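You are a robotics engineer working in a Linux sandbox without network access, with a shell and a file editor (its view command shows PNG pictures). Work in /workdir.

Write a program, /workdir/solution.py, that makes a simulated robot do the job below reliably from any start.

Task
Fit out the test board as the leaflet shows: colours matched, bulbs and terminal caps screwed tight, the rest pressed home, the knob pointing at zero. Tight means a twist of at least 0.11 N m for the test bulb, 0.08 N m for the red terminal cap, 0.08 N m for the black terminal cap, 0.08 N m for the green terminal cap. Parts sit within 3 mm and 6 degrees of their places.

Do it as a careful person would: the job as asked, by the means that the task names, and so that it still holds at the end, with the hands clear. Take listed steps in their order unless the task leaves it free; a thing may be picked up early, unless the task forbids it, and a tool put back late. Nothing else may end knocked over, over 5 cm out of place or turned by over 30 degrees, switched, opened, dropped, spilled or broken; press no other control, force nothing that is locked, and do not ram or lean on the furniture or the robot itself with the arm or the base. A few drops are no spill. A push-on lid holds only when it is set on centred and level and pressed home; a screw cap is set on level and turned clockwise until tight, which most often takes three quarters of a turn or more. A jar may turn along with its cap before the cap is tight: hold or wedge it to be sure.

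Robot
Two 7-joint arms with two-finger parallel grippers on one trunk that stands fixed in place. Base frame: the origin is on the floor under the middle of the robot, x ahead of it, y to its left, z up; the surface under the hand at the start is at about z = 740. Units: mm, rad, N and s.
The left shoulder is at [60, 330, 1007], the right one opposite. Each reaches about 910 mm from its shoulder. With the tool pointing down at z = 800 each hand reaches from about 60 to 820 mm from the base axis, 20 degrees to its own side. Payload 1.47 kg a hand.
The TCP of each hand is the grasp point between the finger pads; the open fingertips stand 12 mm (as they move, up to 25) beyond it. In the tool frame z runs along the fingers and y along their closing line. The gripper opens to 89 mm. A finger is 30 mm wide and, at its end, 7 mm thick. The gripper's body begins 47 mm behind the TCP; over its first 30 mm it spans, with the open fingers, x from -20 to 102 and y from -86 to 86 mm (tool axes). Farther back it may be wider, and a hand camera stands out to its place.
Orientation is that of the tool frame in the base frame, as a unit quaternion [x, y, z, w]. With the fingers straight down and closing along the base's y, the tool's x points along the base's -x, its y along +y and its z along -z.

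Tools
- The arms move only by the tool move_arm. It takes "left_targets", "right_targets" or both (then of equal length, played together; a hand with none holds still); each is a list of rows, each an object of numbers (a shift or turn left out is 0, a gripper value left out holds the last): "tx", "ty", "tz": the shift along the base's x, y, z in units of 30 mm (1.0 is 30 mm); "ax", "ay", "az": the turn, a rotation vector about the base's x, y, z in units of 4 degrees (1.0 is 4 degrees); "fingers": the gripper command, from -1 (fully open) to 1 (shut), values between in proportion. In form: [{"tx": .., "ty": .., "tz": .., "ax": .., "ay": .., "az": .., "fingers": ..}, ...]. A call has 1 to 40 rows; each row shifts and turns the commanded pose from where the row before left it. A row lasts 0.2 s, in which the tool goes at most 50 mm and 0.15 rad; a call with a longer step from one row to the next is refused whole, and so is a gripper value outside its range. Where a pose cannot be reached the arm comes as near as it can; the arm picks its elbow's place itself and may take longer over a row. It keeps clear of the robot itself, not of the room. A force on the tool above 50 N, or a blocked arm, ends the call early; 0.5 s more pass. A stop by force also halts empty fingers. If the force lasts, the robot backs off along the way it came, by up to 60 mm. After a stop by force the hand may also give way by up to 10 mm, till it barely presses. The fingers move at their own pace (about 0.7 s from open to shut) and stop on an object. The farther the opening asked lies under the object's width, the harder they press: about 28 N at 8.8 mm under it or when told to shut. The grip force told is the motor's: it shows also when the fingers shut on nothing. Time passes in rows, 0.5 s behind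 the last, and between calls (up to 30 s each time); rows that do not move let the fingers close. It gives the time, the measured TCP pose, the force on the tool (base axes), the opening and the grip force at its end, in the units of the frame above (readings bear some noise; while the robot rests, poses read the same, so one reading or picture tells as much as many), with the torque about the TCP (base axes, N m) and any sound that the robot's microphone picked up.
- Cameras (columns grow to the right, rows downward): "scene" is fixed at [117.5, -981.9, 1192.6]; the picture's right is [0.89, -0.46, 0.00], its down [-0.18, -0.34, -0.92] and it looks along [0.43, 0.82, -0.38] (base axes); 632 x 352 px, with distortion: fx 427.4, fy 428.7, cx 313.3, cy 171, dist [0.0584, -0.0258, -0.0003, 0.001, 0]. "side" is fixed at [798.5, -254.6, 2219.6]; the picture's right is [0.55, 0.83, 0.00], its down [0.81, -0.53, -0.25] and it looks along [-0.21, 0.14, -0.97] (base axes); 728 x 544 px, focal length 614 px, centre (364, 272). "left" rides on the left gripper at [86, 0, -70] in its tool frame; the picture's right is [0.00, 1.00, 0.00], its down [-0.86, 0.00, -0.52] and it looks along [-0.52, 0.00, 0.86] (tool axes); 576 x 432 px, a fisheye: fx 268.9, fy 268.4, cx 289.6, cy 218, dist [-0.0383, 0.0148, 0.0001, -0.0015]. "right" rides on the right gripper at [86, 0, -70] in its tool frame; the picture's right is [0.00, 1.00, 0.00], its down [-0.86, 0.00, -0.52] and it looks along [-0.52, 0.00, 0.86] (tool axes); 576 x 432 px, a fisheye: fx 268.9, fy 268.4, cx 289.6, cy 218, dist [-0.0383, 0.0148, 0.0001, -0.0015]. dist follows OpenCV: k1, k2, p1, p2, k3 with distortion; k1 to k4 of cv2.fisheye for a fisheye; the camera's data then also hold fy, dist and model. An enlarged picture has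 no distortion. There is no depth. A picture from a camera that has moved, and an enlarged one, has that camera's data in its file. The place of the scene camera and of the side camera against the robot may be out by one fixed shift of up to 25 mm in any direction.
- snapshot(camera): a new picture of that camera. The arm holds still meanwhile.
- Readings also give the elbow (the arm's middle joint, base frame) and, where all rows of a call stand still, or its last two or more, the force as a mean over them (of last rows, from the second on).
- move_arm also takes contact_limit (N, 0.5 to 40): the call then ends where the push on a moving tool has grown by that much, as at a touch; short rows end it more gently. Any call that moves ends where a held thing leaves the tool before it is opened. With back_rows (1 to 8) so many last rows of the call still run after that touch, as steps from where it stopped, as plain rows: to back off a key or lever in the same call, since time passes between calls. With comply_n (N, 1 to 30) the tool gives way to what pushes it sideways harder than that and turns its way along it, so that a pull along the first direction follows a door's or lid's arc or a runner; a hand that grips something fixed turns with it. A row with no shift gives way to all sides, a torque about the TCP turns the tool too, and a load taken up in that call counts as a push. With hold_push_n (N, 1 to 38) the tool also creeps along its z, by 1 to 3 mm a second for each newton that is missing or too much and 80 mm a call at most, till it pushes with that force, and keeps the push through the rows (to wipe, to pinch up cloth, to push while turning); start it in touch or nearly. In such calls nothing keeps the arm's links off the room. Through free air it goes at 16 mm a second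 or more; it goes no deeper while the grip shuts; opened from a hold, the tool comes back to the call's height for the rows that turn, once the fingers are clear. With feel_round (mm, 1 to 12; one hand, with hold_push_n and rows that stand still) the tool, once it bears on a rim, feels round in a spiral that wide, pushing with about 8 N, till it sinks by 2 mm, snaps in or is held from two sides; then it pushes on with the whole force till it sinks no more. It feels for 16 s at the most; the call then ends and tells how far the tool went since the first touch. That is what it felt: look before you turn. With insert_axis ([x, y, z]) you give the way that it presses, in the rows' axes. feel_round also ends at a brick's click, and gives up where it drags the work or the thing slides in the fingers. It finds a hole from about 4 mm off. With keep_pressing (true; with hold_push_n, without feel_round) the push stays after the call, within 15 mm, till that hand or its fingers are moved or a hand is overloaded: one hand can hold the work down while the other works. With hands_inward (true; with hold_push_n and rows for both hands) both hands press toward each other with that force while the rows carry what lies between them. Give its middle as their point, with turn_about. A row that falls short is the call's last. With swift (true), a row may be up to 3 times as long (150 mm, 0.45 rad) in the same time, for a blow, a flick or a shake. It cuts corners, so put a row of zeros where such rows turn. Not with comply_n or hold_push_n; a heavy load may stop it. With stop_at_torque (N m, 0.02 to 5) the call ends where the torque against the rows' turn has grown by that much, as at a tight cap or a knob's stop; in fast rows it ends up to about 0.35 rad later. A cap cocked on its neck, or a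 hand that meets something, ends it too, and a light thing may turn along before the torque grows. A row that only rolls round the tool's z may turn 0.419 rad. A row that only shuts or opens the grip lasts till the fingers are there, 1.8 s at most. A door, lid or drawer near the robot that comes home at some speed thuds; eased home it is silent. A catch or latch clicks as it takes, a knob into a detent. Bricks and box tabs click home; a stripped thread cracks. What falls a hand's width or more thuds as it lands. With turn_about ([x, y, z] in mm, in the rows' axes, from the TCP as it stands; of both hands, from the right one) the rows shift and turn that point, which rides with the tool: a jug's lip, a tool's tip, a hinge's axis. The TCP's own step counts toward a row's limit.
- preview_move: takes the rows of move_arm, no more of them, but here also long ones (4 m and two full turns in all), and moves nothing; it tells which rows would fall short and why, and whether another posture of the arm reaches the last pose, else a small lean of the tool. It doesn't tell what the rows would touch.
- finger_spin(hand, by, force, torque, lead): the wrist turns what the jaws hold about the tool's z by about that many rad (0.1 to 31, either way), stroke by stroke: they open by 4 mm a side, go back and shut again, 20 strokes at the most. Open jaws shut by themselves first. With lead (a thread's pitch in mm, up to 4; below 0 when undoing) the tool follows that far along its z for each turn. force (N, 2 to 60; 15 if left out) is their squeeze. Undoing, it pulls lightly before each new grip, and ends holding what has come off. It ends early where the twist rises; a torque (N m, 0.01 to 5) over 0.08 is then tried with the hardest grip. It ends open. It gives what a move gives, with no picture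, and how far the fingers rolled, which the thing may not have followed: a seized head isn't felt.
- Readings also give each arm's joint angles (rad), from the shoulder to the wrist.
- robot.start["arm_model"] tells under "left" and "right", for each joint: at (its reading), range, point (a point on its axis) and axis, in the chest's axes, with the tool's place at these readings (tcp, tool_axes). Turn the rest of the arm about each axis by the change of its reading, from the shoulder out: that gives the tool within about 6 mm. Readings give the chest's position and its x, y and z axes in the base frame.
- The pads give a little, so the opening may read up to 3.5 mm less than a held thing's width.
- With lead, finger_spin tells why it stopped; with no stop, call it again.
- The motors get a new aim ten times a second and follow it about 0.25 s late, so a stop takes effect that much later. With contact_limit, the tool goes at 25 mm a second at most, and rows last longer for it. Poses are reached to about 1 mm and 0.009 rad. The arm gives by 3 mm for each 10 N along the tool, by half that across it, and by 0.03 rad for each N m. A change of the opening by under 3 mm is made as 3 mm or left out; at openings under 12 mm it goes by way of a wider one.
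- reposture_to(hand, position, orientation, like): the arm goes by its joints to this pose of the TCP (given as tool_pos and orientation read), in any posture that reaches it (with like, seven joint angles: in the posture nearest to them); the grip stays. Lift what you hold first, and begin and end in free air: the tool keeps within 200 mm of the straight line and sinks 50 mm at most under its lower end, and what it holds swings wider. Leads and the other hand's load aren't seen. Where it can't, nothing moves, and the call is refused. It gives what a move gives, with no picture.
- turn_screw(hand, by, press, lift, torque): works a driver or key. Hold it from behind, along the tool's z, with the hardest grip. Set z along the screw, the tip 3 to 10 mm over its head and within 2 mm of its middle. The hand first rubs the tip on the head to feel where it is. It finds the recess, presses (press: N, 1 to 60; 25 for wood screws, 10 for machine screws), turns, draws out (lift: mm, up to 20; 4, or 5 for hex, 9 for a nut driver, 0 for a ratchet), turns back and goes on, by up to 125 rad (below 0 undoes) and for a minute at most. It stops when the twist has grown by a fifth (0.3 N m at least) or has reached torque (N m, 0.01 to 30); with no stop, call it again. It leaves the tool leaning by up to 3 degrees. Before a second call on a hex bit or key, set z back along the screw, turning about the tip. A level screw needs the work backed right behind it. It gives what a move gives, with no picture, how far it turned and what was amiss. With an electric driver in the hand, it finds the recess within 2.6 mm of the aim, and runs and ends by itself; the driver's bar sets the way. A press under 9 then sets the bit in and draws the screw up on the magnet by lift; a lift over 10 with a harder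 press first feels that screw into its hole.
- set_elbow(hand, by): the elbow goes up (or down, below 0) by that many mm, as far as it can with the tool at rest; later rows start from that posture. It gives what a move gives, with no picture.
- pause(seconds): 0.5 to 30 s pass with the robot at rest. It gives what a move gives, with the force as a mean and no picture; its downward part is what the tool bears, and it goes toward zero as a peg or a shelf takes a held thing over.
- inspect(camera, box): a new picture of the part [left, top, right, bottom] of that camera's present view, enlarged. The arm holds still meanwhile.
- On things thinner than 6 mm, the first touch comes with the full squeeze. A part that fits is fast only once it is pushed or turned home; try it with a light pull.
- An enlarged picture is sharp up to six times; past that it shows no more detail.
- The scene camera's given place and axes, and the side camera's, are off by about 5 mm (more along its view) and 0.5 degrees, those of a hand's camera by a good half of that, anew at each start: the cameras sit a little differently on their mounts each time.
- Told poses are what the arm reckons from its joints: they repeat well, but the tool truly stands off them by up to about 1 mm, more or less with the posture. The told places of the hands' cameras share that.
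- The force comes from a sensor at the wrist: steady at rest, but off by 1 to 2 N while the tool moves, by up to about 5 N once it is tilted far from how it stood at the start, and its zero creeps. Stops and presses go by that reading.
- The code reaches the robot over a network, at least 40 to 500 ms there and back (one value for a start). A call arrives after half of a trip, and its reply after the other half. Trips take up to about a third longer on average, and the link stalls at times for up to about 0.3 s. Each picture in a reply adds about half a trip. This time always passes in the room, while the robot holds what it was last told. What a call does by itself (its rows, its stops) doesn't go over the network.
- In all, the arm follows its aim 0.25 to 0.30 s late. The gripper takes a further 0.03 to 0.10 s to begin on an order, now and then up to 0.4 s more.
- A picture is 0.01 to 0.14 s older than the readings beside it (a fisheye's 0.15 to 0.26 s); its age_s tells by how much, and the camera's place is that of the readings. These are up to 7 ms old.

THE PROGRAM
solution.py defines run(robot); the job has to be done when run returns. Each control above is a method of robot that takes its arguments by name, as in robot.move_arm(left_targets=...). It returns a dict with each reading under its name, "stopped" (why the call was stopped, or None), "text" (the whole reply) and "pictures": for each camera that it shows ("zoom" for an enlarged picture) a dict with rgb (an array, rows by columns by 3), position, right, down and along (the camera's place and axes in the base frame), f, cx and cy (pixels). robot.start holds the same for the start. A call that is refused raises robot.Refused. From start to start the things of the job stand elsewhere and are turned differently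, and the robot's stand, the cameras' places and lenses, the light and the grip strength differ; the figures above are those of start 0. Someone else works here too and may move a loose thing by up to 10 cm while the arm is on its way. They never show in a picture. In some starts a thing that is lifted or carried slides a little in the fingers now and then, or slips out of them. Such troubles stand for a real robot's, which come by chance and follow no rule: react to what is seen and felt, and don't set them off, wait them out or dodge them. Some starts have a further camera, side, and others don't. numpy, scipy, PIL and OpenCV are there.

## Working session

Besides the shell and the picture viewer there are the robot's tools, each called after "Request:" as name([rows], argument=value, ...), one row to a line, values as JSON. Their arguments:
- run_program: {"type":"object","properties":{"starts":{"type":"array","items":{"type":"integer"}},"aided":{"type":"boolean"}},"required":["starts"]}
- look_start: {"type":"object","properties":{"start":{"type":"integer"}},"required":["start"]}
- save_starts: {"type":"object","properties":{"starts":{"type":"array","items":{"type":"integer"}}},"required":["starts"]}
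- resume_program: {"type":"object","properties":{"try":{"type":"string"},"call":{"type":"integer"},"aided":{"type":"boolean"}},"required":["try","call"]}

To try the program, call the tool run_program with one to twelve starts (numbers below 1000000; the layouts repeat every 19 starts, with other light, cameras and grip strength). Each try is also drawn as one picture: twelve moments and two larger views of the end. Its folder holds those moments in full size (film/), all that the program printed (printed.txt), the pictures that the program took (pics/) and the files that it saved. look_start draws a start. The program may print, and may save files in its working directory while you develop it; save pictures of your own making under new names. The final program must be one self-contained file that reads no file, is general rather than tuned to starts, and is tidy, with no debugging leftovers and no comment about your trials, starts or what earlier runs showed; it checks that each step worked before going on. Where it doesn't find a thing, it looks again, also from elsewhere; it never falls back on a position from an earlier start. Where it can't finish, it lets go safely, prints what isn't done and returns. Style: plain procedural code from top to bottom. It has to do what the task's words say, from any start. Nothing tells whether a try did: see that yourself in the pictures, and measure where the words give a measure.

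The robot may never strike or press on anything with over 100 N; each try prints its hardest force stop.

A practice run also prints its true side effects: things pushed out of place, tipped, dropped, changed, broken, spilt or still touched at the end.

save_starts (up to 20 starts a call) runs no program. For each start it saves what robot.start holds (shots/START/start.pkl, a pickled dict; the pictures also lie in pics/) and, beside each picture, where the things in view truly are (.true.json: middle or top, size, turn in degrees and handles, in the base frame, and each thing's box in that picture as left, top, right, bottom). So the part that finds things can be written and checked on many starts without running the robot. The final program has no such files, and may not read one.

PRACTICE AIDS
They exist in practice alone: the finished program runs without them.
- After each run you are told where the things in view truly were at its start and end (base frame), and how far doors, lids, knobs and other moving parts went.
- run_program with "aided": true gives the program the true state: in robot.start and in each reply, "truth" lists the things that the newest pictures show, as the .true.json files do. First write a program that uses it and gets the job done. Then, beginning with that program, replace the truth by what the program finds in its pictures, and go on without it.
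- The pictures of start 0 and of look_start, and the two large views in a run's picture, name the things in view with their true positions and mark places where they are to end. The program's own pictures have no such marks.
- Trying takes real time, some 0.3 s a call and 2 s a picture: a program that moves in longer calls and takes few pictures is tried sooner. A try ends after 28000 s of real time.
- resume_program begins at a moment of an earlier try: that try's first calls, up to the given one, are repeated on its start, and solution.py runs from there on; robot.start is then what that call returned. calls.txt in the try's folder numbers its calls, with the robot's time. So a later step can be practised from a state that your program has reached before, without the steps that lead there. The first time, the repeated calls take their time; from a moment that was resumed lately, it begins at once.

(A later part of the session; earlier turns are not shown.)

```bash
cd /workdir && cat dev/src/g_find.py dev/src/h_plan.py
```

```text
# ---------------------------------------------------------------- finding the loose parts

PATCH_STEP = 1.25


def cast_onto(view, points, level):
    """Where points appear on a level plane as seen from a view's camera."""
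    camera = eye(view)[:3, 3]
    rays = points - camera
    return camera[:2] + rays[:, :2] * (camera[2] - level) / np.maximum(-rays[:, 2:], 15)


def shows(view, point, radius):
    """Whether a view takes in all that lies within a radius of a point."""
    pixels = project(view, point + radius * np.array([X, Y, -X, -Y]))
    return bool(((pixels > 0) & (pixels < view.rgb.shape[1::-1])).all())


def evidence(view, spot, reach, known):
    """The colours round a spot, seen from above, and where they tell nothing: off the table and at known bodies."""
    half = int((reach + 95) / PATCH_STEP)
    corner, shape = spot[:2] - half * PATCH_STEP, (2 * half + 1,) * 2
    rgb = overhead(view, view.rgb, corner, shape, PATCH_STEP, spot[2])
    usable = paint(np.zeros(shape, np.uint8), (cast_onto(view, world.table_top, spot[2]) - corner)[:, ::-1] / PATCH_STEP, 1)
    fingers = [apply(place, body.points) for place, width in view.hands.values() for body in finger_solids(width)]
    for body in world.clutter + fingers + [apply(part.pose, part.kind.corners) for part in known]:
        paint(usable, (cast_onto(view, body, spot[2]) - corner)[:, ::-1] / PATCH_STEP, 0)
    usable = np.float32(cv2.erode(usable, np.ones((3, 3))) * np.isfinite(rgb[..., 0]))
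    tone = tones(view, np.nan_to_num(rgb))
    return SimpleNamespace(view=view, corner=corner, level=spot[2], usable=usable,
                           colour=lru_cache(None)(lambda colour: np.float32(likeness(tone, colour) * usable)))


def match(kind, place, patches_seen, reach):
    """Slides a part's silhouettes over the patches. Gives the best pose, its score in square mm of
    matching colour, that score's share of the area in view, and the share of the area that is in view."""
    count = int(reach / PATCH_STEP)
    score, layers = np.zeros((2 * count + 1,) * 2, np.float32), []
    for patch in patches_seen:
        outlines = [(cast_onto(patch.view, apply(place, body.points), patch.level) - patch.corner) / PATCH_STEP
                    for body in kind.solids]
        low = np.maximum(np.vstack(outlines).min(0).astype(int), count)
        high = np.minimum(np.vstack(outlines).max(0).astype(int) + 2, len(patch.usable) - count)
        if (high - low).min() < 2:
            continue
        masks = {body.colour: np.zeros(high - low, np.float32) for body in kind.solids}
        for body, points in zip(kind.solids, outlines):
            paint(masks[body.colour], (points - low)[:, ::-1], 1)
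        window = np.s_[low[0] - count:high[0] + count, low[1] - count:high[1] + count]
        for colour, mask in masks.items():
            colours = patch.colour(colour)[window]
            if colour != kind.colour:
                mask, colours = mask * (1 - masks[kind.colour]), np.maximum(colours, -0.3)
            score += cv2.matchTemplate(colours, mask, cv2.TM_CCORR)
            layers.append((patch.usable[window], mask))
    i, j = np.unravel_index(score.argmax(), score.shape)
    in_view = sum((usable[i:i + len(mask), j:j + mask.shape[1]] * mask).sum() for usable, mask in layers)
    return SimpleNamespace(kind=kind, pose=shift(PATCH_STEP * np.array([i - count, j - count, 0])) @ place,
                           score=score.max() * PATCH_STEP ** 2 / len(patches_seen), share=score.max() / (in_view + 1),
                           in_view=in_view / (sum(mask.sum() for _, mask in layers) + 1))


def middle(part):
    return apply(part.pose, part.kind.middle)


def laid(kind, attitude, spot, level):
    """The pose of a part in this attitude, with its middle over a spot and its lowest point at a level."""
    lowest = apply(attitude, kind.corners)[:, 2].min()
    return shift([*(spot[:2] - apply(attitude, kind.middle)[:2]), level - lowest]) @ attitude


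def resting_poses(kind, spot):
    """The ways in which a part may stand or lie at a spot."""
    at_rack = min([-cv2.pointPolygonTest(np.float32(rack[::2, :2]), spot[:2].tolist(), True) for rack in world.racks] + [99])
    levels = [0] * bool(at_rack > -25) + [RACK_HEIGHT] * bool(at_rack < 10)
    ways = []
    if kind.family in ("knob", "lens", "cap"):
        ways += [(np.eye(4), level) for level in levels]
    else:
        rolls = (0, 90) if kind.family == "capacitor" else (0,)
        ways += [(turn(Z, yaw) @ turn(Y, kind.lying) @ turn(Z, roll), level)
                 for yaw, roll, level in product(range(0, 360, 15), rolls, levels)]
        if at_rack < 15:
            yaws = (0,) if kind.family in ("bulb", "capacitor") else range(0, 180, 15)
            ways += [(turn(Z, yaw), 4.5 if kind is BULB else RACK_HEIGHT + kind.bottom) for yaw in yaws]
    return [laid(kind, attitude, spot, world.table + level) for attitude, level in ways]


def level_axes(part):
    """Axes through a part's middle: z up, x along the part if it lies."""
    return frame(part.pose[:3, 2] if abs(part.pose[2, 2]) < 0.9 else part.pose[:3, 0], Z, middle(part))


def settle(part, views, spread=(2, 2, 0.3, 0.5, 0.5, 6)):
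    """A part's pose fitted to the views, and how well it fits."""
    kind, sights, axes = part.kind, [(view, np.eye(4)) for view in views], level_axes(part)
    place, fit = refine(kind, part.pose, sights, axes, spread)
    if kind.family == "capacitor":
        return refine(kind, find_pins(kind, place, views), sights, axes, (0.5, 0.5, 0.2, 0.5, 0.5, 1))
    return place, fit


def check_leaning(part, views):
    """Takes a part as leaning on something if that fits the views clearly better."""
    if len(views) > 1 and not part.kind.small:
        place, fit = settle(part, views, (3, 3, 4, 8, 10, 4))
        tilt = np.degrees(np.linalg.norm(place[:3, 2] - part.pose[:3, 2] if part.kind.round else twist(part.pose, place)))
        log("    leaning", part.kind.name, part.fit, fit, float(tilt), place[:3, 3] - part.pose[:3, 3])  #DBG
        if fit > part.fit + (0.08 if tilt > 3 else 0.25):
            part.pose, part.fit = place, fit


def views_of(views, spot, radius, most=3):
    """The views that show a spot most nearly from above."""
    showing = [view for view in views if shows(view, spot, radius)] or [view for view in views if shows(view, spot, 0)]
    return sorted(showing, key=lambda view: -unit(eye(view)[:3, 3] - spot)[2])[:most]


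def matches(kinds, views, spot, reach, known):
    """Kinds and poses whose silhouettes match the colours round a spot, those that explain most first."""
    patches_seen, found = [evidence(view, spot, reach, known) for view in views_of(views, spot, 30)], []
    for kind in kinds if patches_seen else ():
        rough = sorted((match(kind, place, patches_seen, reach) for place in resting_poses(kind, spot)), key=lambda f: -f.score)
        found += [match(kind, f.pose, patches_seen, 5) for f in rough[:16]]
    return sorted((f for f in found if f.share > 0.35 and f.in_view > 0.35 and f.score > 90
                   and all(np.linalg.norm(middle(f) - middle(part)) > 15 for part in known)), key=lambda f: -f.score)


def explanations(kinds, views, spot, reach, known):
    """What the largest thing round a spot may be, as kinds with poses, the likeliest first."""
    found = matches(kinds, views, spot, reach, known)
    if found:
        found = matches(kinds, views, np.r_[middle(found[0])[:2], spot[2]], found[0].kind.radius, known)
    distinct = []
    for f in found:
        if (f.score > 0.65 * found[0].score and np.linalg.norm((middle(f) - middle(found[0]))[:2]) < found[0].kind.radius
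                and not any(f.kind is g.kind and f.pose[:3, 2] @ g.pose[:3, 2] > 0.85 for g in distinct)):
            distinct.append(f)
    for f in distinct[:5]:
        f.pose, f.fit = settle(f, views_of(views, middle(f), f.kind.radius))
        f.merit = f.fit * np.sqrt(f.score / found[0].score)
        log("    maybe", f.kind.name, middle(f), "axis", f.pose[:3, 2], "score", float(f.score), float(f.share), float(f.in_view), "fit", f.fit, "merit", float(f.merit))  #DBG
    return sorted(distinct[:5], key=lambda f: -f.merit)


def spots_of(views, colour):
    """Where the views show a colour on the open table: spots, each with how far the colour reaches round it."""
    open_table = footprint(world.table_top) & (world.fixtures < world.table + RACK_HEIGHT + 1)
    images = [likeness(tones(view, view.rgb), colour) for view in views]
    mask = np.any([mosaic(views, images, world.table + level) > 0.2 for level in (10, 30, 55)], axis=0)
    for patch in patches(opened(~opened(~mask, 3) & open_table, 4), 90):
        tiles = np.maximum(np.ceil(np.ptp(patch, axis=0) / 80), 1)
        tile_of = np.minimum((patch - patch.min(0)) // (np.ptp(patch, axis=0) / tiles + 0.01), tiles - 1) @ [100, 1]
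        for points in (patch[tile_of == tile] for tile in np.unique(tile_of)):
            yield np.r_[(points.min(0) + points.max(0)) / 2, world.table + 12], np.ptp(points, axis=0).max() / 2 + 4


def detect(views, kinds, known):
    """The parts of these kinds, each kind as often as it is listed, that the views show besides the known ones."""
    things, chosen = [], []
    for colour in sorted({kind.colour for kind in kinds}):
        alike = [kind for kind in KINDS if kind.colour == colour and any(kind is k for k in kinds)]
        for spot, reach in spots_of(views, colour):
            for _ in range(3):
                thing = explanations(alike, views, spot, reach, known + [thing[0] for thing in things])
                for part in thing[:1]:
                    check_leaning(part, views_of(views, middle(part), part.kind.radius))
                if not thing or thing[0].fit < 0.45:
                    break
                things.append(thing)
    worth, best = np.zeros((len(things), len(kinds))), {}
    for (row, thing), (column, kind) in product(enumerate(things), enumerate(kinds)):
        best[row, column] = next((part for part in thing if part.kind is kind and part.fit > 0.45), None)
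        if best[row, column] is not None:
            worth[row, column] = best[row, column].merit * np.sqrt(max(part.share for part in thing))
    for part in filter(None, (best[pair] for pair in zip(*linear_sum_assignment(-worth)))):
        if part.kind is KNOB:
            part.pose = aim_pointer(part.pose, views_of(views, middle(part), KNOB.radius)[0])
        chosen.append(SimpleNamespace(kind=part.kind, pose=part.pose, fit=part.fit, grip={}, done=False, setbacks=0))
        log("  found", part.kind.name, middle(part), "axis", part.pose[:3, 2], "share", float(part.share), "fit", part.fit)  #DBG
    return chosen


# ---------------------------------------------------------------- choosing grasps and places
# A grasp's use is "axial" (from the top, ready to set the part in), "side" (by the shank, camera toward the
# pins, ready to pass it on) or "carry" (anyhow, only to lay it elsewhere). A grip is a part's pose in the tool frame.

STANDOFF = 65.0
SIDEWAYS = frame(-Z, -X)
FROM_ABOVE = frame(X, -Z)
LENGTHWISE = frame(Y, -X)
FINGER_ROOM = ((18, 4, 0), (12, 2, 3), (14, 0, 6), (7, 2, 9), (5, 0, 16))  # spare opening, margin, cost


def gripped(kind, tips):
    """The grip and the opening when the middle of the fingertips has this pose in the part's frame."""
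    x, y, z = apply(inverse(tips), kind.points).T
    y = y[(np.abs(x) < 15) & (z < 0) & (z > -40)]
    y = y if len(y) > 2 else np.zeros(1)
    return inverse(tips @ shift([0, (y.max() + y.min()) / 2, -tip(np.ptp(y))])), np.ptp(y)


def facing(kind, place, direction):
    """The roll about a part's axis, as far as its shape is the same, that turns its x toward a direction."""
    x, y, _ = direction @ place[:3, :3]
    degrees = np.degrees(np.arctan2(y, x))
    return turn(Z, degrees if kind.round else 180 * round(degrees / 180))


def squared(part):
    """A part's pose with x up if it lies, and ahead if it stands."""
    return part.pose @ facing(part.kind, part.pose, Z if abs(part.pose[2, 2]) < 0.9 else X)


def attitudes(kind, use):
    """Orientations of the tool in a part's frame, each with a cost."""
    rolls = [turn(Z, roll) for roll in range(0, 360, 12 if kind.round else 180 if use == "side" else 90)]
    if use == "axial":
        return [(0, roll @ FROM_ABOVE) for roll in rolls]
    if use == "side":
        return [(6 + abs(pitch) / 2, roll @ SIDEWAYS @ turn(Y, pitch)) for roll in rolls for pitch in (0, -10, 10)]
    leans = {"fuse": (0, -12, 12), "lens": ()}.get(kind.family, (0,))
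    return ([(0, roll @ SIDEWAYS @ turn(Y, pitch)) for roll in rolls for pitch in range(0, 360, 12)]
            + [((20 if kind is BULB else 8) + abs(lean) / 2, turn(Z, roll) @ LENGTHWISE @ turn(Z, flip) @ turn(X, lean))
               for roll, flip, lean in product(range(0, 360, 12), (0, 180), leans)])


def footholds(kind, use, attitude):
    """Poses of the fingertips in a part's frame, each with a cost, the cheapest first."""
    if use == "axial":
        return [(rise, shift((kind.hold + rise) * Z) @ attitude) for rise in (0, 2.5, 5)]
    heights = [kind.shank - 15] if use == "side" else kind.waists
    spots = product(enumerate(heights), (0,) if use == "side" else (0, -7, 7, -11.5, 11.5), (9, 6.5, 4.4, 3))
    return sorted(((2 * k + abs(across) / 3 + 12 / depth, shift(height * Z) @ attitude @ shift([across, 0, depth]))
                   for (k, height), across, depth in spots), key=lambda foothold: foothold[0])


def finger_room(place, width):
    """The cost and the opening with which the fingers can come to a pose and shut there, or None."""
    shut = apply(place, pad_points(round(width))) - 1.2 * Z
    if free(shut, 0):
        for spare, margin, cost in FINGER_ROOM:
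            if free(shut, margin) and free(apply(place, hand_points(round(width + spare))) - 1.2 * Z, margin):
                return cost, min(width + spare, OPEN)
    return None


def effort(hand, place, back=STANDOFF):
    """How hard it is for an arm to work at a pose, and to come from above or behind it; None if it cannot."""
    q = posture(hand, place)
    if q is None or not fits(hand, place, q, PALM_POINTS, 4):
        return None
    for stop in (place, shift(back * Z) @ place, place @ shift(-back * Z)):
        there = posture(hand, stop, q)
        if (there is None or strain(there) > 2.1 or np.abs(there[:, None] - JOINT_RANGE).min() < 0.08
                or gap_between_arms(limb(hand, stop, there, PALM_POINTS), RESTING_LIMB[OTHER[hand]]) < 50):
            return None
    return 4 * strain(q) + 2 * max(1.3 - q[3], 0) + 20 * max(q[3] - 2.5, 0) + 0.2 * abs(q[6])


def grasps(hand, part, use):
    """Yields the grasps of one use with which a hand can take a part, the more upright ones first."""
    own, options = squared(part), []
    for cost, attitude in attitudes(part.kind, use):
        _, closing, along = (own @ attitude)[2, :3]
        tilt, skew = np.degrees(np.arccos(np.clip(-along, -1, 1))), np.degrees(np.arcsin(min(abs(closing), 1)))
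        if tilt < 62 and skew < 36:
            options.append((cost + tilt / 4 + skew / 3, attitude))
    for cost, attitude in sorted(options, key=lambda option: option[0]):
        if posture(hand, pose((own @ attitude)[:3, :3], middle(part)) @ shift(-25 * Z)) is None:
            continue
        best = None
        for extra, tips in footholds(part.kind, use, attitude):
            if (best is None or cost + extra < best.cost) and apply(own @ tips, [15 * X, -15 * X])[:, 2].min() > world.table + 1.2:
                grip, width = gripped(part.kind, tips)
                tried = any(close(own @ inverse(grip), failed, 5, 8) for failed in world.failed_grasps)
                room = None if tried or width < 8 else finger_room(own @ inverse(grip), width)
                if room is not None and (best is None or cost + extra + room[0] < best.cost):
                    best = SimpleNamespace(part=part, hand=hand, use=use, tool=inverse(grip), width=width,
                                           gap=room[1], cost=cost + extra + room[0])
        if best is not None:
            work = effort(hand, own @ best.tool)
            if work is not None:
                best.cost += work
                yield best


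def grip_of(grasp):
    return inverse(squared(grasp.part) @ grasp.tool) @ grasp.part.pose


def next_seat(kind):
    return world.board @ next(seat for step_kind, seat in world.steps + STEPS if step_kind is kind)


def seating(kind, hand, grip, width):
    """The cost and the part's pose for the easiest way to bring a part so gripped to its seat, or None."""
    options = []
    for roll in range(0, 360, {"knob": 360, "bulb": 30, "lens": 30, "cap": 30}.get(kind.family, 180)):
        seat = next_seat(kind) @ turn(Z, roll)
        place = seat @ inverse(grip)
        room, work = finger_room(place, width), effort(hand, place, 48)
        if room is not None and work is not None:
            options.append((room[0] + work, seat))
    return min(options, key=lambda option: option[0], default=None)


def setting_hands(kind):
    """The hands that can set a part in once it has been passed to them, with the cost."""
    grip, width = gripped(kind, shift(max(kind.shank + 2.5, kind.hold) * Z) @ FROM_ABOVE)
    ways = {hand: seating(kind, hand, grip, width) for hand in HANDS}
    return {hand: way[0] for hand, way in ways.items() if way is not None}


def direct_grasp(part, setters):
    """The best grasp that brings a part to its seat without laying it down again, or None."""
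    options = []
    for hand, cost in setters.items():
        options += [(cost + grasp.cost, grasp) for grasp in islice(grasps(OTHER[hand], part, "side"), 3)]
        for grasp in islice(grasps(hand, part, "axial"), 30):
            way = seating(part.kind, hand, grip_of(grasp), grasp.width)
            if way is not None:
                options.append((way[0] + grasp.cost, grasp))
    return min(options, key=lambda option: option[0], default=(0, None))[1]


def clearings(kind, near):
    """Bare spots on the table, the roomy ones that both arms reach first."""
    bare = (world.heights[0] < world.table + 0.5) & footprint(world.table_top)
    room = CELL * cv2.distanceTransform(np.uint8(bare), cv2.DIST_L2, 5)[::7, ::7].ravel()
    spots = MAP_CORNER + CELL * np.indices(MAP_SHAPE)[:, ::7, ::7].reshape(2, -1).T
    reach = np.max([np.linalg.norm(spots - SHOULDER[hand][:2], axis=1) for hand in HANDS], axis=0)
    edge = spots[:, 0] - world.table_top[:, 0].min()
    cost = (np.maximum(kind.radius + 25 - room, 0) + np.maximum(reach - 620, 0) / 4 + np.maximum(65 - edge, 0) / 2
            + np.linalg.norm(spots - near[:2], axis=1) / 100)
    chosen = []
    for k in np.argsort(cost + 1000 * (room < 0.6 * kind.radius + 12))[:600]:
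        if all(np.linalg.norm(spots[k] - spot) > 25 for spot in chosen):
            chosen.append(spots[k])
    return chosen[:40]


def better_place(kind, hand, grip, width, near):
    """A pose on the bare table where a hand can lay a part so gripped and from where it can go to its seat."""
    setters, best = setting_hands(kind), None
    toward_wrist = facing(kind, grip, -Z)
    ways = [turn(Y, kind.lying) @ turn(Z, 180) @ inverse(toward_wrist)] + [np.eye(4)] * bool(kind.small)
    for count, spot in enumerate(clearings(kind, near)):
        if best is not None and best[0] < 12 + 2 * count:
            break
        for attitude, yaw in product(ways, range(0, 360, 30)):
            rest_pose = laid(kind, turn(Z, yaw) @ attitude, spot, world.table)
            place = rest_pose @ inverse(grip)
            if place[2, 2] > -0.4 or not free(apply(rest_pose, kind.points[::3]) + 0.5 * Z, 8):
                continue
            room = finger_room(shift(0.5 * Z) @ place, width)
            work = None if room is None else effort(hand, place)
            onward = None if work is None else direct_grasp(SimpleNamespace(kind=kind, pose=rest_pose), setters)
            if onward is not None and (best is None or count + room[0] + work + onward.cost < best[0]):
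                best = count + room[0] + work + onward.cost, rest_pose
    return None if best is None else best[1]


def any_place(kind, hand, grip, near):
    """A pose on the bare table where a hand that points straight down can leave a part so gripped."""
    for spot in clearings(kind, near):
        own = laid(kind, frame([*(spot - SHOULDER[hand][:2]), 0], -Z) @ grip, spot, world.table)
        if effort(hand, own @ inverse(grip)) is not None:
            return own
    raise Setback("there is no place to lay the " + kind.name)


def carrying_grasp(part):
    """The best grasp with which a part can be moved to a better place, or None."""
    options = [grasp for hand in HANDS for grasp in islice(grasps(hand, part, "carry"), 12)]
    for grasp in sorted(options, key=lambda grasp: grasp.cost)[:8]:
        if better_place(part.kind, grasp.hand, grip_of(grasp), grasp.width, middle(part)) is not None:
            return grasp
    return None


def loose_parts(kind=None):
    return [part for part in world.parts if part.pose is not None and not part.done and (kind is None or part.kind is kind)]


def best_grasp(part, setters):
    """The best grasp of a part: one that leads straight to its seat, unless moving it first is much easier."""
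    direct = direct_grasp(part, setters)
    carrying = carrying_grasp(part) if direct is None or direct.cost > 20 else None
    if carrying is not None:
        carrying.cost += 18
    return min(filter(None, (direct, carrying)), key=lambda grasp: grasp.cost, default=None)


def choose_grasp(kind):
    """The grasp with which to go on: of a part of this kind if at all possible, else of one that is in its way."""
    wanted, options = loose_parts(kind), []
    redraw(wanted)
    setters = setting_hands(kind)
    for part in wanted:
        redraw([part])
        options.append(best_grasp(part, setters))
    if any(options):
        return min(filter(None, options), key=lambda grasp: grasp.cost)
    for part, neighbour in product(wanted, loose_parts()):
        if neighbour is not part and np.linalg.norm(middle(part) - middle(neighbour)) < 130:
            redraw([part, neighbour])
            if best_grasp(part, setters):
                redraw([neighbour])
                grasp = carrying_grasp(neighbour)
                if grasp is not None:
                    return grasp
    return None
```

```bash
cd /workdir && cat dev/dbg.py dev/dry.py dev/lg.sh dev/ev.py
```

```text
import pickle, traceback, time, os
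np.set_printoptions(precision=2, suppress=True, linewidth=200)
DBG = SimpleNamespace(file=None, views=[], calls=0, events=[])


def log(*words):
    if DBG.file is None:
        DBG.file = open("log.txt" if os.path.basename(os.getcwd()) != "workdir" else "/tmp/log.txt", "w", buffering=1)
    t = getattr(world, "readings", {}).get("time", 0)
    print(f"[{DBG.calls} {t:.0f}]", *[f"{w:.2f}" if isinstance(w, float) else w for w in words], file=DBG.file)


def record(name, arguments, reply):
    DBG.calls += 1
    extra = " | ".join(l for l in reply["text"].split("\n") if not l.startswith(("left_", "right_", "chest", "time", "left joints", "right joints", "stops so far")))
    if name != "inspect" and (extra.strip() or name not in ("move_arm", "reposture_to") or len(arguments) > 1 and name == "move_arm"):
        hand = arguments.get("hand") or ("left" if "left_targets" in arguments else "right")
        log("   >", name, hand, {k: v for k, v in arguments.items() if "targets" not in k and k not in ("hand", "like", "position", "orientation", "insert_axis")}, tool(hand)[:3, 3], "F", reply.get(hand + "_ft_force"),
            "w", opening(hand), extra.replace("; the commanded pose now lies on the row's line, as far along as the tool got", "")[:260])


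def record_view(view):
    view.call = DBG.calls
    view.number = len(DBG.views)
    DBG.views.append(SimpleNamespace(**{k: v for k, v in vars(view).items() if k != "rgb"}))


def event(name, **data):
    with open("events.pkl" if os.path.basename(os.getcwd()) != "workdir" else "/tmp/events.pkl", "ab") as f:
        pickle.dump(dict(name=name, call=DBG.calls, **data), f)


job = run


def run(robot):
    try:
        job(robot)
    except Exception:
        log(traceback.format_exc())
        print(traceback.format_exc()[-600:])
    pickle.dump(dict(views=DBG.views, mount=world.mount, mount_error=world.mount_error), open("views.pkl", "wb"))
    print("cpu", round(time.process_time()))
"""dry run of the whole job on saved scenes with a kinematic robot and perfect perception"""
import sys; sys.path.insert(0,'/workdir/dev')
from topview import *
from fake import Fake
import time
class F(Fake):
    verbose=False
    def move_arm(s,**k):
        r=super().move_arm(**k); r['text']=''
        if 'feel_round' in k:
            h=[h for h in S.HANDS if h+'_targets' in k][0]; s.put(h,S.shift(-(W.held[h].kind.entry+2)*S.Z)@s.pose(h)); r['text']='heard: snap'
        elif 'hold_push_n' in k: r['text']=''
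        return r
    def finger_spin(s,hand,**k): s.r=dict(s.r,text='rose to the torque'); s.n+=1; return s.r
def shuts_on(h,w): W.robot.r[h+'_width']=w; W.readings=W.robot.r; return True
S.shuts_on=shuts_on
S.refine=lambda kind,place,*a:(place,1.0)
S.aim_pointer=lambda p,v:p
S.press_home=S.screw_tight=S.turn_to_zero=lambda *a:True; S.find_pins=lambda k,p,v:p
def sink(h,goal,*a): S.nudge(h,goal+2.5*S.Z-S.tool(h)[:3,3]); W.sounds=["snap"]
S.sink=sink
S.event=lambda *a,**k:None
for n in map(int,sys.argv[1:]):
    S.DBG.file=open(f'/tmp/dry{n}.txt','w',buffering=1)
    robot=F(n); S.begin(robot); load_scene(n); t=time.time(); truth_parts=list(W.parts)
    def stock(v):
        for p in truth_parts:
            if not any(p is q for q in W.parts) and p.pose is not None: W.parts.append(p)
        S.redraw()
    S.take_stock=stock
    for p in W.parts: p.fit=1.0
    bad=[]
    while W.steps:
        if not S.fit_part(W.steps[0][0]): bad.append(W.steps[0][0].name)
        W.steps.pop(0)
    for h in S.HANDS: S.rest(h)
    print(n,'calls',robot.n,'time',round(robot.r['time']),'cpu',round(time.time()-t),bad,flush=True)
#!/bin/bash
grep -vE "swing|maybe|leaning|found|stock|true_up" $1/log.txt | sed -e 's/stopped in row [0-9]* ([a-z]* hand): //; s/the force on the tool changed by as much as was asked/TOUCH/; s/; the commanded pose is now the measured one//; s/it sank and bears again, or is held from two sides/SANK/; s/the [a-z]* tool went since the first touch/went/; s/> move_arm//; s/.contact_limit.: /cl/; s/.hold_push_n.: /push/; s/.feel_round.: /feel/; s/stops so far: [0-9]*, the hardest at [0-9]* N//; s/  */ /g' | cut -c1-200
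import sys; sys.path.insert(0,'/workdir/dev')
from data import *
K={k.name:k for k in S.KINDS}
def events(run):
    out=[]
    with open(run+'/events.pkl','rb') as f:
        while True:
            try: out.append(pickle.load(f))
            except EOFError: return out
def setup(run):
    V=load(run); files=sorted(glob.glob(run+'/pics/*_zoom.png'),key=lambda f:int(f.split('/')[-1].split('_')[0]))
    def get(k):
        V[k].rgb=cv2.imread(files[k])[:,:,::-1].copy(); return V[k]
    me=W.mount_error; W.cast={}; S.balance_colours([get(k) for k in range(24)]); W.mount_error=me
    return get
def label(im,t): cv2.putText(im,t,(2,11),0,0.38,(255,255,0),1,cv2.LINE_AA); return im
if __name__=='__main__':
    run,size,cols=sys.argv[1],int(sys.argv[2]),int(sys.argv[3]); get=setup(run); calls=[int(a) for a in sys.argv[4:]]
    ims=[label(draw(get(k),K[e['kind']],e['pose'],size),f"{e['call']} {e['name']} {e['fit']:.2f}") for e in events(run) if e['call'] in calls for k in e['views']]
    mont(ims,cols,'/workdir/pics/a.png')
```

```bash
cd /workdir && grep -nE "PICK|SETBACK|PUT|PASS|SET |found|refused|hover" runs/016_start28/log.txt | cut -c1-190 | head -150
```

```text
91:[72 122]   found black capacitor [569.89 130.88 752.57] axis [-1.    0.07 -0.  ] share 0.77 fit 1.01
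92:[72 122]   found knob [ 597.51 -436.24  749.15] axis [-0. -0.  1.] share 0.62 fit 1.19
93:[72 122]   found link [836.23  69.66 745.58] axis [ 0.85 -0.52 -0.  ] share 0.72 fit 1.42
94:[72 122]   found link [766.24 115.98 745.65] axis [ 0.32  0.95 -0.  ] share 0.69 fit 1.40
95:[72 122]   found link [819.96 227.61 745.88] axis [ 0.54  0.84 -0.  ] share 0.70 fit 1.40
96:[72 122]   found link [846.1  156.79 745.68] axis [ 0.86 -0.51 -0.  ] share 0.69 fit 1.50
97:[72 122]   found black terminal cap [ 559.82 -377.15  748.8 ] axis [-0. -0.  1.] share 0.48 fit 1.09
98:[72 122]   found blue capacitor [449.74 112.72 754.93] axis [ 1.   -0.04 -0.  ] share 0.71 fit 1.18
99:[72 122]   found green terminal cap [ 485.61 -432.43  748.91] axis [ 0. -0.  1.] share 0.63 fit 1.05
100:[72 122]   found green lens [ 441.92 -328.14  748.09] axis [ 0. -0.  1.] share 0.58 fit 1.49
101:[72 122]   found orange lens [ 468.97 -289.27  748.33] axis [0. 0. 1.] share 0.64 fit 1.69
102:[72 122]   found red capacitor [412.1   38.35 755.84] axis [-0.26  0.96 -0.  ] share 0.71 fit 1.12
103:[72 122]   found red terminal cap [ 516.28 -332.65  749.21] axis [-0. -0.  1.] share 0.84 fit 1.11
104:[72 122]   found bulb [587.22 373.84 759.44] axis [0.54 0.82 0.19] share 0.87 fit 1.18
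105:[72 122]   found bulb [709.99 185.09 781.87] axis [-0.   -0.01  1.  ] share 0.87 fit 1.61
106:[72 122]   found fuse [ 661.63 -323.39  751.76] axis [ 0.89 -0.34 -0.31] share 0.76 fit 1.04
107:[72 122]   found fuse [ 459.11 -185.21  751.95] axis [ 0.95 -0.09 -0.31] share 0.76 fit 1.13
108:[72 122]   found yellow capacitor [626.93 127.99 753.59] axis [-0.9  -0.43  0.  ] share 0.79 fit 1.06
109:[72 122] PICK fuse left side [ 459.11 -185.21  751.95] cost 14.98 z [-0.14  0.01 -0.99] w 54.00 72.00
112:[76 159]   hover fuse fit 1.13 1.38 moved [0.24 0.91 0.25] [-0.07 -0.15 -0.09]
114:[79 168] PASS fuse left side
117:[80 172] refused it found no way there; nothing moved
118:[80 172] SETBACK the left hand was stopped on its way
119:[80 172] PASS fuse left side
121:[80 172] refused it found no way there; nothing moved
122:[80 172] SETBACK the left hand was stopped on its way
123:[80 172] PASS fuse left side
125:[80 172] refused it found no way there; nothing moved
126:[80 172] SETBACK the left hand was stopped on its way
128:[81 172] PUT fuse left [450.85 -92.94 753.43] z [ 0.07 -0.12 -0.99]
132:[86 185] PICK fuse left side [448.   -88.   751.57] cost 11.95 z [ 0.15 -0.27 -0.95] w 54.00 72.00
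133:[89 189]   hover fuse fit 1.13 1.40 moved [ 0.32 -0.36  0.14] [ 0.02 -0.01  0.04]
135:[92 199] PASS fuse left side
141:[103 219] SET fuse right [ 696.91 -195.45  789.74] cost 0.27
158:[121 252] PICK fuse right carry [ 661.63 -323.39  751.76] cost 39.71 z [-0.1   0.04 -0.99] w 36.04 54.04
159:[124 256]   hover fuse fit 1.04 1.23 moved [-0.13 -0.75  0.02] [-0.01  0.01  0.14]
162:[128 266] PUT fuse right [ 450.85 -139.06  753.43] z [ 0.05  0.09 -0.99]
166:[134 280] PICK fuse left side [ 448.   -144.    751.57] cost 12.36 z [ 0.15  0.27 -0.95] w 54.00 72.00
169:[137 286]   hover fuse fit 1.04 1.37 moved [ 0.87  1.17 -0.  ] [-0.01 -0.01 -0.18]
171:[140 295] PASS fuse left side
177:[151 315] SET fuse right [ 696.93 -250.45  789.74] cost 0.29
193:[168 347] PICK bulb left axial [709.99 185.09 781.87] cost 0.46 z [ 0.    0.01 -1.  ] w 45.02 63.02
195:[171 353]   hover bulb fit 1.61 1.16 moved [-0.95 -0.02 -0.07] [ 0.01  0.06 -0.61]
197:[174 362] SET bulb left [698.82  34.56 778.24] cost 1.00
214:[195 469] PICK bulb left side [587.22 373.84 759.44] cost 10.59 z [ 0.11  0.16 -0.98] w 26.00 44.00
216:[198 474]   hover bulb fit 1.18 0.89 moved [-0.81 -0.07 -0.36] [-0.33  0.24 -0.34]
218:[201 483] PASS bulb left side
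224:[212 503] SET bulb right [698.85 -45.44 778.24] cost 0.87
243:[234 627] SETBACK the black capacitor cannot be reached
258:[242 645]   found black capacitor [570.45 130.31 752.63] axis [-1.    0.05 -0.  ] share 0.69 fit 0.95
259:[242 645] SETBACK the black capacitor cannot be reached
273:[248 663]   found black capacitor [570.36 130.16 752.44] axis [-1.    0.07 -0.  ] share 0.66 fit 0.91
274:[248 663] SETBACK the black capacitor cannot be reached
288:[254 680]   found black capacitor [570.3  130.22 752.42] axis [-1.    0.06 -0.  ] share 0.69 fit 0.90
289:[254 680] SETBACK the black capacitor cannot be reached
303:[260 697]   found black capacitor [570.39 130.24 752.39] axis [-1.    0.06 -0.  ] share 0.70 fit 0.91
304:[260 697] SETBACK the black capacitor cannot be reached
318:[266 714]   found black capacitor [570.39 130.35 752.59] axis [-1.    0.06 -0.  ] share 0.63 fit 0.94
319:[266 714] SETBACK the black capacitor cannot be reached
334:[272 732]   found black capacitor [570.27 130.11 752.41] axis [-1.    0.06  0.  ] share 0.70 fit 0.90
335:[272 732] SETBACK the black capacitor cannot be reached
349:[278 749]   found black capacitor [570.19 130.28 752.53] axis [-1.    0.06 -0.  ] share 0.72 fit 0.93
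350:[278 749] SETBACK the black capacitor cannot be reached
364:[284 766]   found black capacitor [570.26 130.14 752.45] axis [-1.    0.06 -0.  ] share 0.71 fit 0.92
365:[284 766] SETBACK the black capacitor cannot be reached
373:[290 783] PICK yellow capacitor left carry [626.93 127.99 753.59] cost 31.76 z [-0. -0. -1.] w 27.00 39.00
377:[294 794]   hover yellow capacitor fit 1.06 1.29 moved [ 0.05 -0.04  0.31] [1.8  1.14 0.02]
379:[297 803] SETBACK the yellow capacitor could not be gripped
394:[304 811]   found yellow capacitor [626.76 128.1  753.48] axis [-0.89 -0.45  0.  ] share 0.83 fit 0.94
395:[304 811] PICK yellow capacitor left carry [626.76 128.1  753.48] cost 32.08 z [-0. -0. -1.] w 27.00 39.00
398:[307 821]   hover yellow capacitor fit 0.94 1.10 moved [0.05 0.1  0.21] [41.14 20.3  -0.53]
400:[310 829] SETBACK the yellow capacitor could not be gripped
415:[317 839]   found yellow capacitor [627.01 127.62 753.61] axis [-0.89 -0.45  0.01] share 0.83 fit 1.04
416:[317 839] PICK yellow capacitor left carry [627.01 127.62 753.61] cost 32.44 z [-0.01 -0.   -1.  ] w 27.00 41.00
419:[320 848]   hover yellow capacitor fit 1.04 1.25 moved [0.2  0.35 0.13] [-0.18 -0.07 -0.24]
421:[323 856] SETBACK the yellow capacitor could not be gripped
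437:[330 864]   found yellow capacitor [626.9  127.56 753.55] axis [-0.89 -0.46  0.  ] share 0.84 fit 1.04
438:[330 864] PICK yellow capacitor left carry [626.9  127.56 753.55] cost 36.01 z [-0.19 -0.09 -0.98] w 27.00 39.00
441:[333 873]   hover yellow capacitor fit 1.04 1.14 moved [0.23 0.21 0.31] [ 6.83  3.69 -0.87]
443:[336 881] SETBACK the yellow capacitor could not be gripped
458:[343 889]   found yellow capacitor [626.81 127.67 753.44] axis [-0.89 -0.45  0.  ] share 0.84 fit 0.94
459:[343 889] PICK yellow capacitor right carry [626.81 127.67 753.44] cost 36.10 z [ 0.18  0.09 -0.98] w 27.00 41.00
463:[348 904]   hover yellow capacitor fit 0.94 1.29 moved [ 0.38 -0.35  0.52] [74.7  38.15 -0.62]
465:[351 912] SETBACK the yellow capacitor could not be gripped
477:[358 922]   found yellow capacitor [626.78 127.21 753.41] axis [-0.89 -0.45  0.  ] share 0.81 fit 0.90
478:[358 922] PICK yellow capacitor left carry [626.78 127.21 753.41] cost 36.48 z [-0.19 -0.09 -0.98] w 27.00 39.00
482:[362 937]   hover yellow capacitor fit 0.90 1.17 moved [0.26 0.81 0.21] [-65.82 -33.46   0.35]
484:[365 944] SETBACK the yellow capacitor could not be gripped
499:[372 955]   found yellow capacitor [627.08 127.41 753.48] axis [-0.89 -0.45  0.  ] share 0.84 fit 1.01
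500:[372 955] PICK yellow capacitor left carry [627.08 127.41 753.48] cost 32.71 z [-0. -0. -1.] w 27.00 41.00
503:[375 966]   hover yellow capacitor fit 1.01 1.11 moved [-0.2   0.55  0.24] [49.99 25.19  0.09]
505:[379 975] SETBACK the yellow capacitor could not be gripped
520:[386 985]   found yellow capacitor [627.02 127.46 753.65] axis [-0.89 -0.46 -0.  ] share 0.81 fit 1.04
521:[386 985] PICK yellow capacitor left carry [627.02 127.46 753.65] cost 36.57 z [ 0.19  0.1  -0.98] w 27.00 41.00
524:[389 996]   hover yellow capacitor fit 1.04 1.03 moved [-0.21  0.47  0.27] [80.33 40.95  0.22]
526:[393 1005] SETBACK the yellow capacitor could not be gripped
541:[400 1015]   found yellow capacitor [627.32 127.31 753.59] axis [-0.88 -0.48 -0.  ] share 0.83 fit 1.01
542:[400 1015] PICK yellow capacitor left carry [627.32 127.31 753.59] cost 36.24 z [-0.18 -0.1  -0.98] w 27.00 41.00
545:[403 1024]   hover yellow capacitor fit 1.01 1.13 moved [ 0.29 -0.45  0.28] [ 3.18  2.17 -0.68]
547:[406 1032] SETBACK the yellow capacitor could not be gripped
556:[413 1040] PICK blue capacitor right side [449.74 112.72 754.93] cost 7.79 z [-0.  0. -1.] w 30.00 48.00
559:[416 1048]   hover blue capacitor fit 1.18 1.40 moved [ 0.57 -0.41  0.35] [-0.14 -0.42  0.04]
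561:[419 1057] PASS blue capacitor right side
569:[430 1078] SET blue capacitor left [630.86 -69.47 785.84] cost 0.88
598:[460 1128] PICK red capacitor left side [412.1   38.35 755.84] cost 7.45 z [ 0. -0. -1.] w 32.00 50.00
601:[464 1136]   hover red capacitor fit 1.12 1.47 moved [-0.25  0.07  0.27] [0.24 0.09 0.2 ]
603:[467 1145] PASS red capacitor left side
611:[477 1164] SET red capacitor right [ 630.88 -125.47  785.84] cost 0.25
629:[497 1198] PICK link left carry [846.1  156.79 745.68] cost 35.52 z [ 0.5  -0.3  -0.81] w 29.00 47.00
631:[500 1204]   hover link fit 1.50 1.53 moved [-0.34 -0.23 -0.02] [-0.    0.01 -0.13]
634:[504 1213] PUT link left [464.5   98.33 745.74] z [-0.29 -0.51 -0.81]
638:[510 1227] PICK link right side [462.    94.   745.74] cost 8.77 z [-0. -0. -1.] w 29.00 47.00
641:[514 1235]   hover link fit 1.50 1.55 moved [ 0.58 -1.06 -0.03] [ 0.18 -0.11  0.27]
643:[518 1246] SETBACK the link could not be gripped
659:[525 1254]   found link [511.05 114.61 745.91] axis [-0.48 -0.88 -0.  ] share 0.84 fit 1.16
660:[525 1254] PICK link right carry [511.05 114.61 745.91] cost 22.83 z [ 0.  0. -1.] w 29.00 47.00
661:[528 1262]   hover link fit 1.16 1.47 moved [-0.27 -0.65 -0.03] [ 0.28 -0.12 -0.66]
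664:[532 1272] PUT link right [466.33  96.5  745.74] z [-0. -0. -1.]
668:[537 1282] PICK link right side [462.    94.   745.74] cost 8.78 z [-0. -0. -1.] w 29.00 47.00
669:[540 1286]   hover link fit 1.16 1.53 moved [ 0.54 -0.07 -0.07] [ 0.18 -0.19  0.13]
671:[543 1295] PASS link right side
677:[554 1314] SET link left [547.32  42.5  788.14] cost 0.21
703:[582 1359] PICK link left carry [766.24 115.98 745.65] cost 35.82 z [ 0.19 -0.07 -0.98] w 34.00 52.00
705:[587 1367]   hover link fit 1.40 1.39 moved [-0.73 -0.05 -0.11] [-0.02 -0.01 -0.95]
706:[587 1367] SETBACK the link has to be taken otherwise
707:[587 1367] PICK link left carry [765.51 115.93 745.54] cost 37.41 z [ 0.19 -0.07 -0.98] w 34.00 52.00
708:[589 1370]   hover link fit 1.40 1.38 moved [ 0.05  0.1  -0.06] [ 0.02 -0.02 -0.  ]
710:[593 1381] SETBACK the link could not be gripped
724:[600 1389]   found link [764.11 107.23 745.91] axis [ 0.32  0.95 -0.  ] share 0.79 fit 1.31
725:[600 1389] PICK link left carry [819.96 227.61 745.88] cost 37.89 z [ 0.32  0.49 -0.81] w 29.00 47.00
727:[603 1397]   hover link fit 1.40 1.51 moved [-0.19  0.01 -0.11] [-0.04  0.04 -0.56]
730:[606 1405] SETBACK the link slipped out of the fingers
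744:[613 1415]   found link [818.06 227.65 745.74] axis [ 0.53  0.85 -0.  ] share 0.77 fit 1.33
745:[613 1415] PICK link left carry [818.06 227.65 745.74] cost 37.93 z [ 0.31  0.5  -0.81] w 29.00 47.00
747:[616 1422]   hover link fit 1.33 1.53 moved [-0.25 -0.   -0.01] [-0.01 -0.06 -0.01]
750:[620 1432] PUT link left [466.33  96.5  745.74] z [-0.51 -0.29 -0.81]
755:[626 1447] PICK link right side [462.    94.   745.74] cost 8.78 z [-0. -0. -1.] w 29.00 47.00
758:[629 1454]   hover link fit 1.33 1.52 moved [ 0.42 -1.18 -0.02] [-0.02 -0.04  0.09]
760:[632 1464] PASS link right side
766:[643 1482] SET link left [566.34 -13.5  788.14] cost 0.20
791:[671 1529] PICK link left carry [764.11 107.23 745.91] cost 40.43 z [ 0.2  -0.07 -0.98] w 34.00 46.00
793:[676 1537]   hover link fit 1.31 1.32 moved [-0.61 -0.12 -0.24] [-0.03 -0.07 -0.61]
795:[680 1547] SETBACK the link could not be gripped
809:[688 1557]   found link [762.02  97.85 745.83] axis [0.31 0.95 0.  ] share 0.82 fit 1.29
810:[688 1557] PICK link left carry [836.23  69.66 745.58] cost 41.76 z [ 0.74 -0.45 -0.5 ] w 29.00 47.00
812:[692 1567]   hover link fit 1.42 1.56 moved [-0.2  -0.15 -0.05] [0.05 0.07 0.13]
813:[692 1567] SETBACK the link has to be taken otherwise
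814:[692 1567] PICK link left carry [836.03  69.51 745.53] cost 43.63 z [ 0.74 -0.45 -0.5 ] w 29.00 47.00
815:[694 1569]   hover link fit 1.42 1.63 moved [ 0.21  0.36 -0.25] [0.14 0.19 0.2 ]
816:[694 1569] SETBACK the link has to be taken otherwise
```

```bash
cd /workdir && python3 dev/topview.py 9 14 && ls runs/016_start28 runs/016_start28/film
```

```text
runs/016_start28:
calls.txt
events.pkl
film
film.png
log.txt
pics
printed.txt
solution.py
views.pkl

runs/016_start28/film:
00_0s.png
01_49s.png
02_86s.png
03_182s.png
04_291s.png
05_480s.png
06_821s.png
07_1076s.png
08_1327s.png
09_1640s.png
10_1913s.png
11_2326s.png
```

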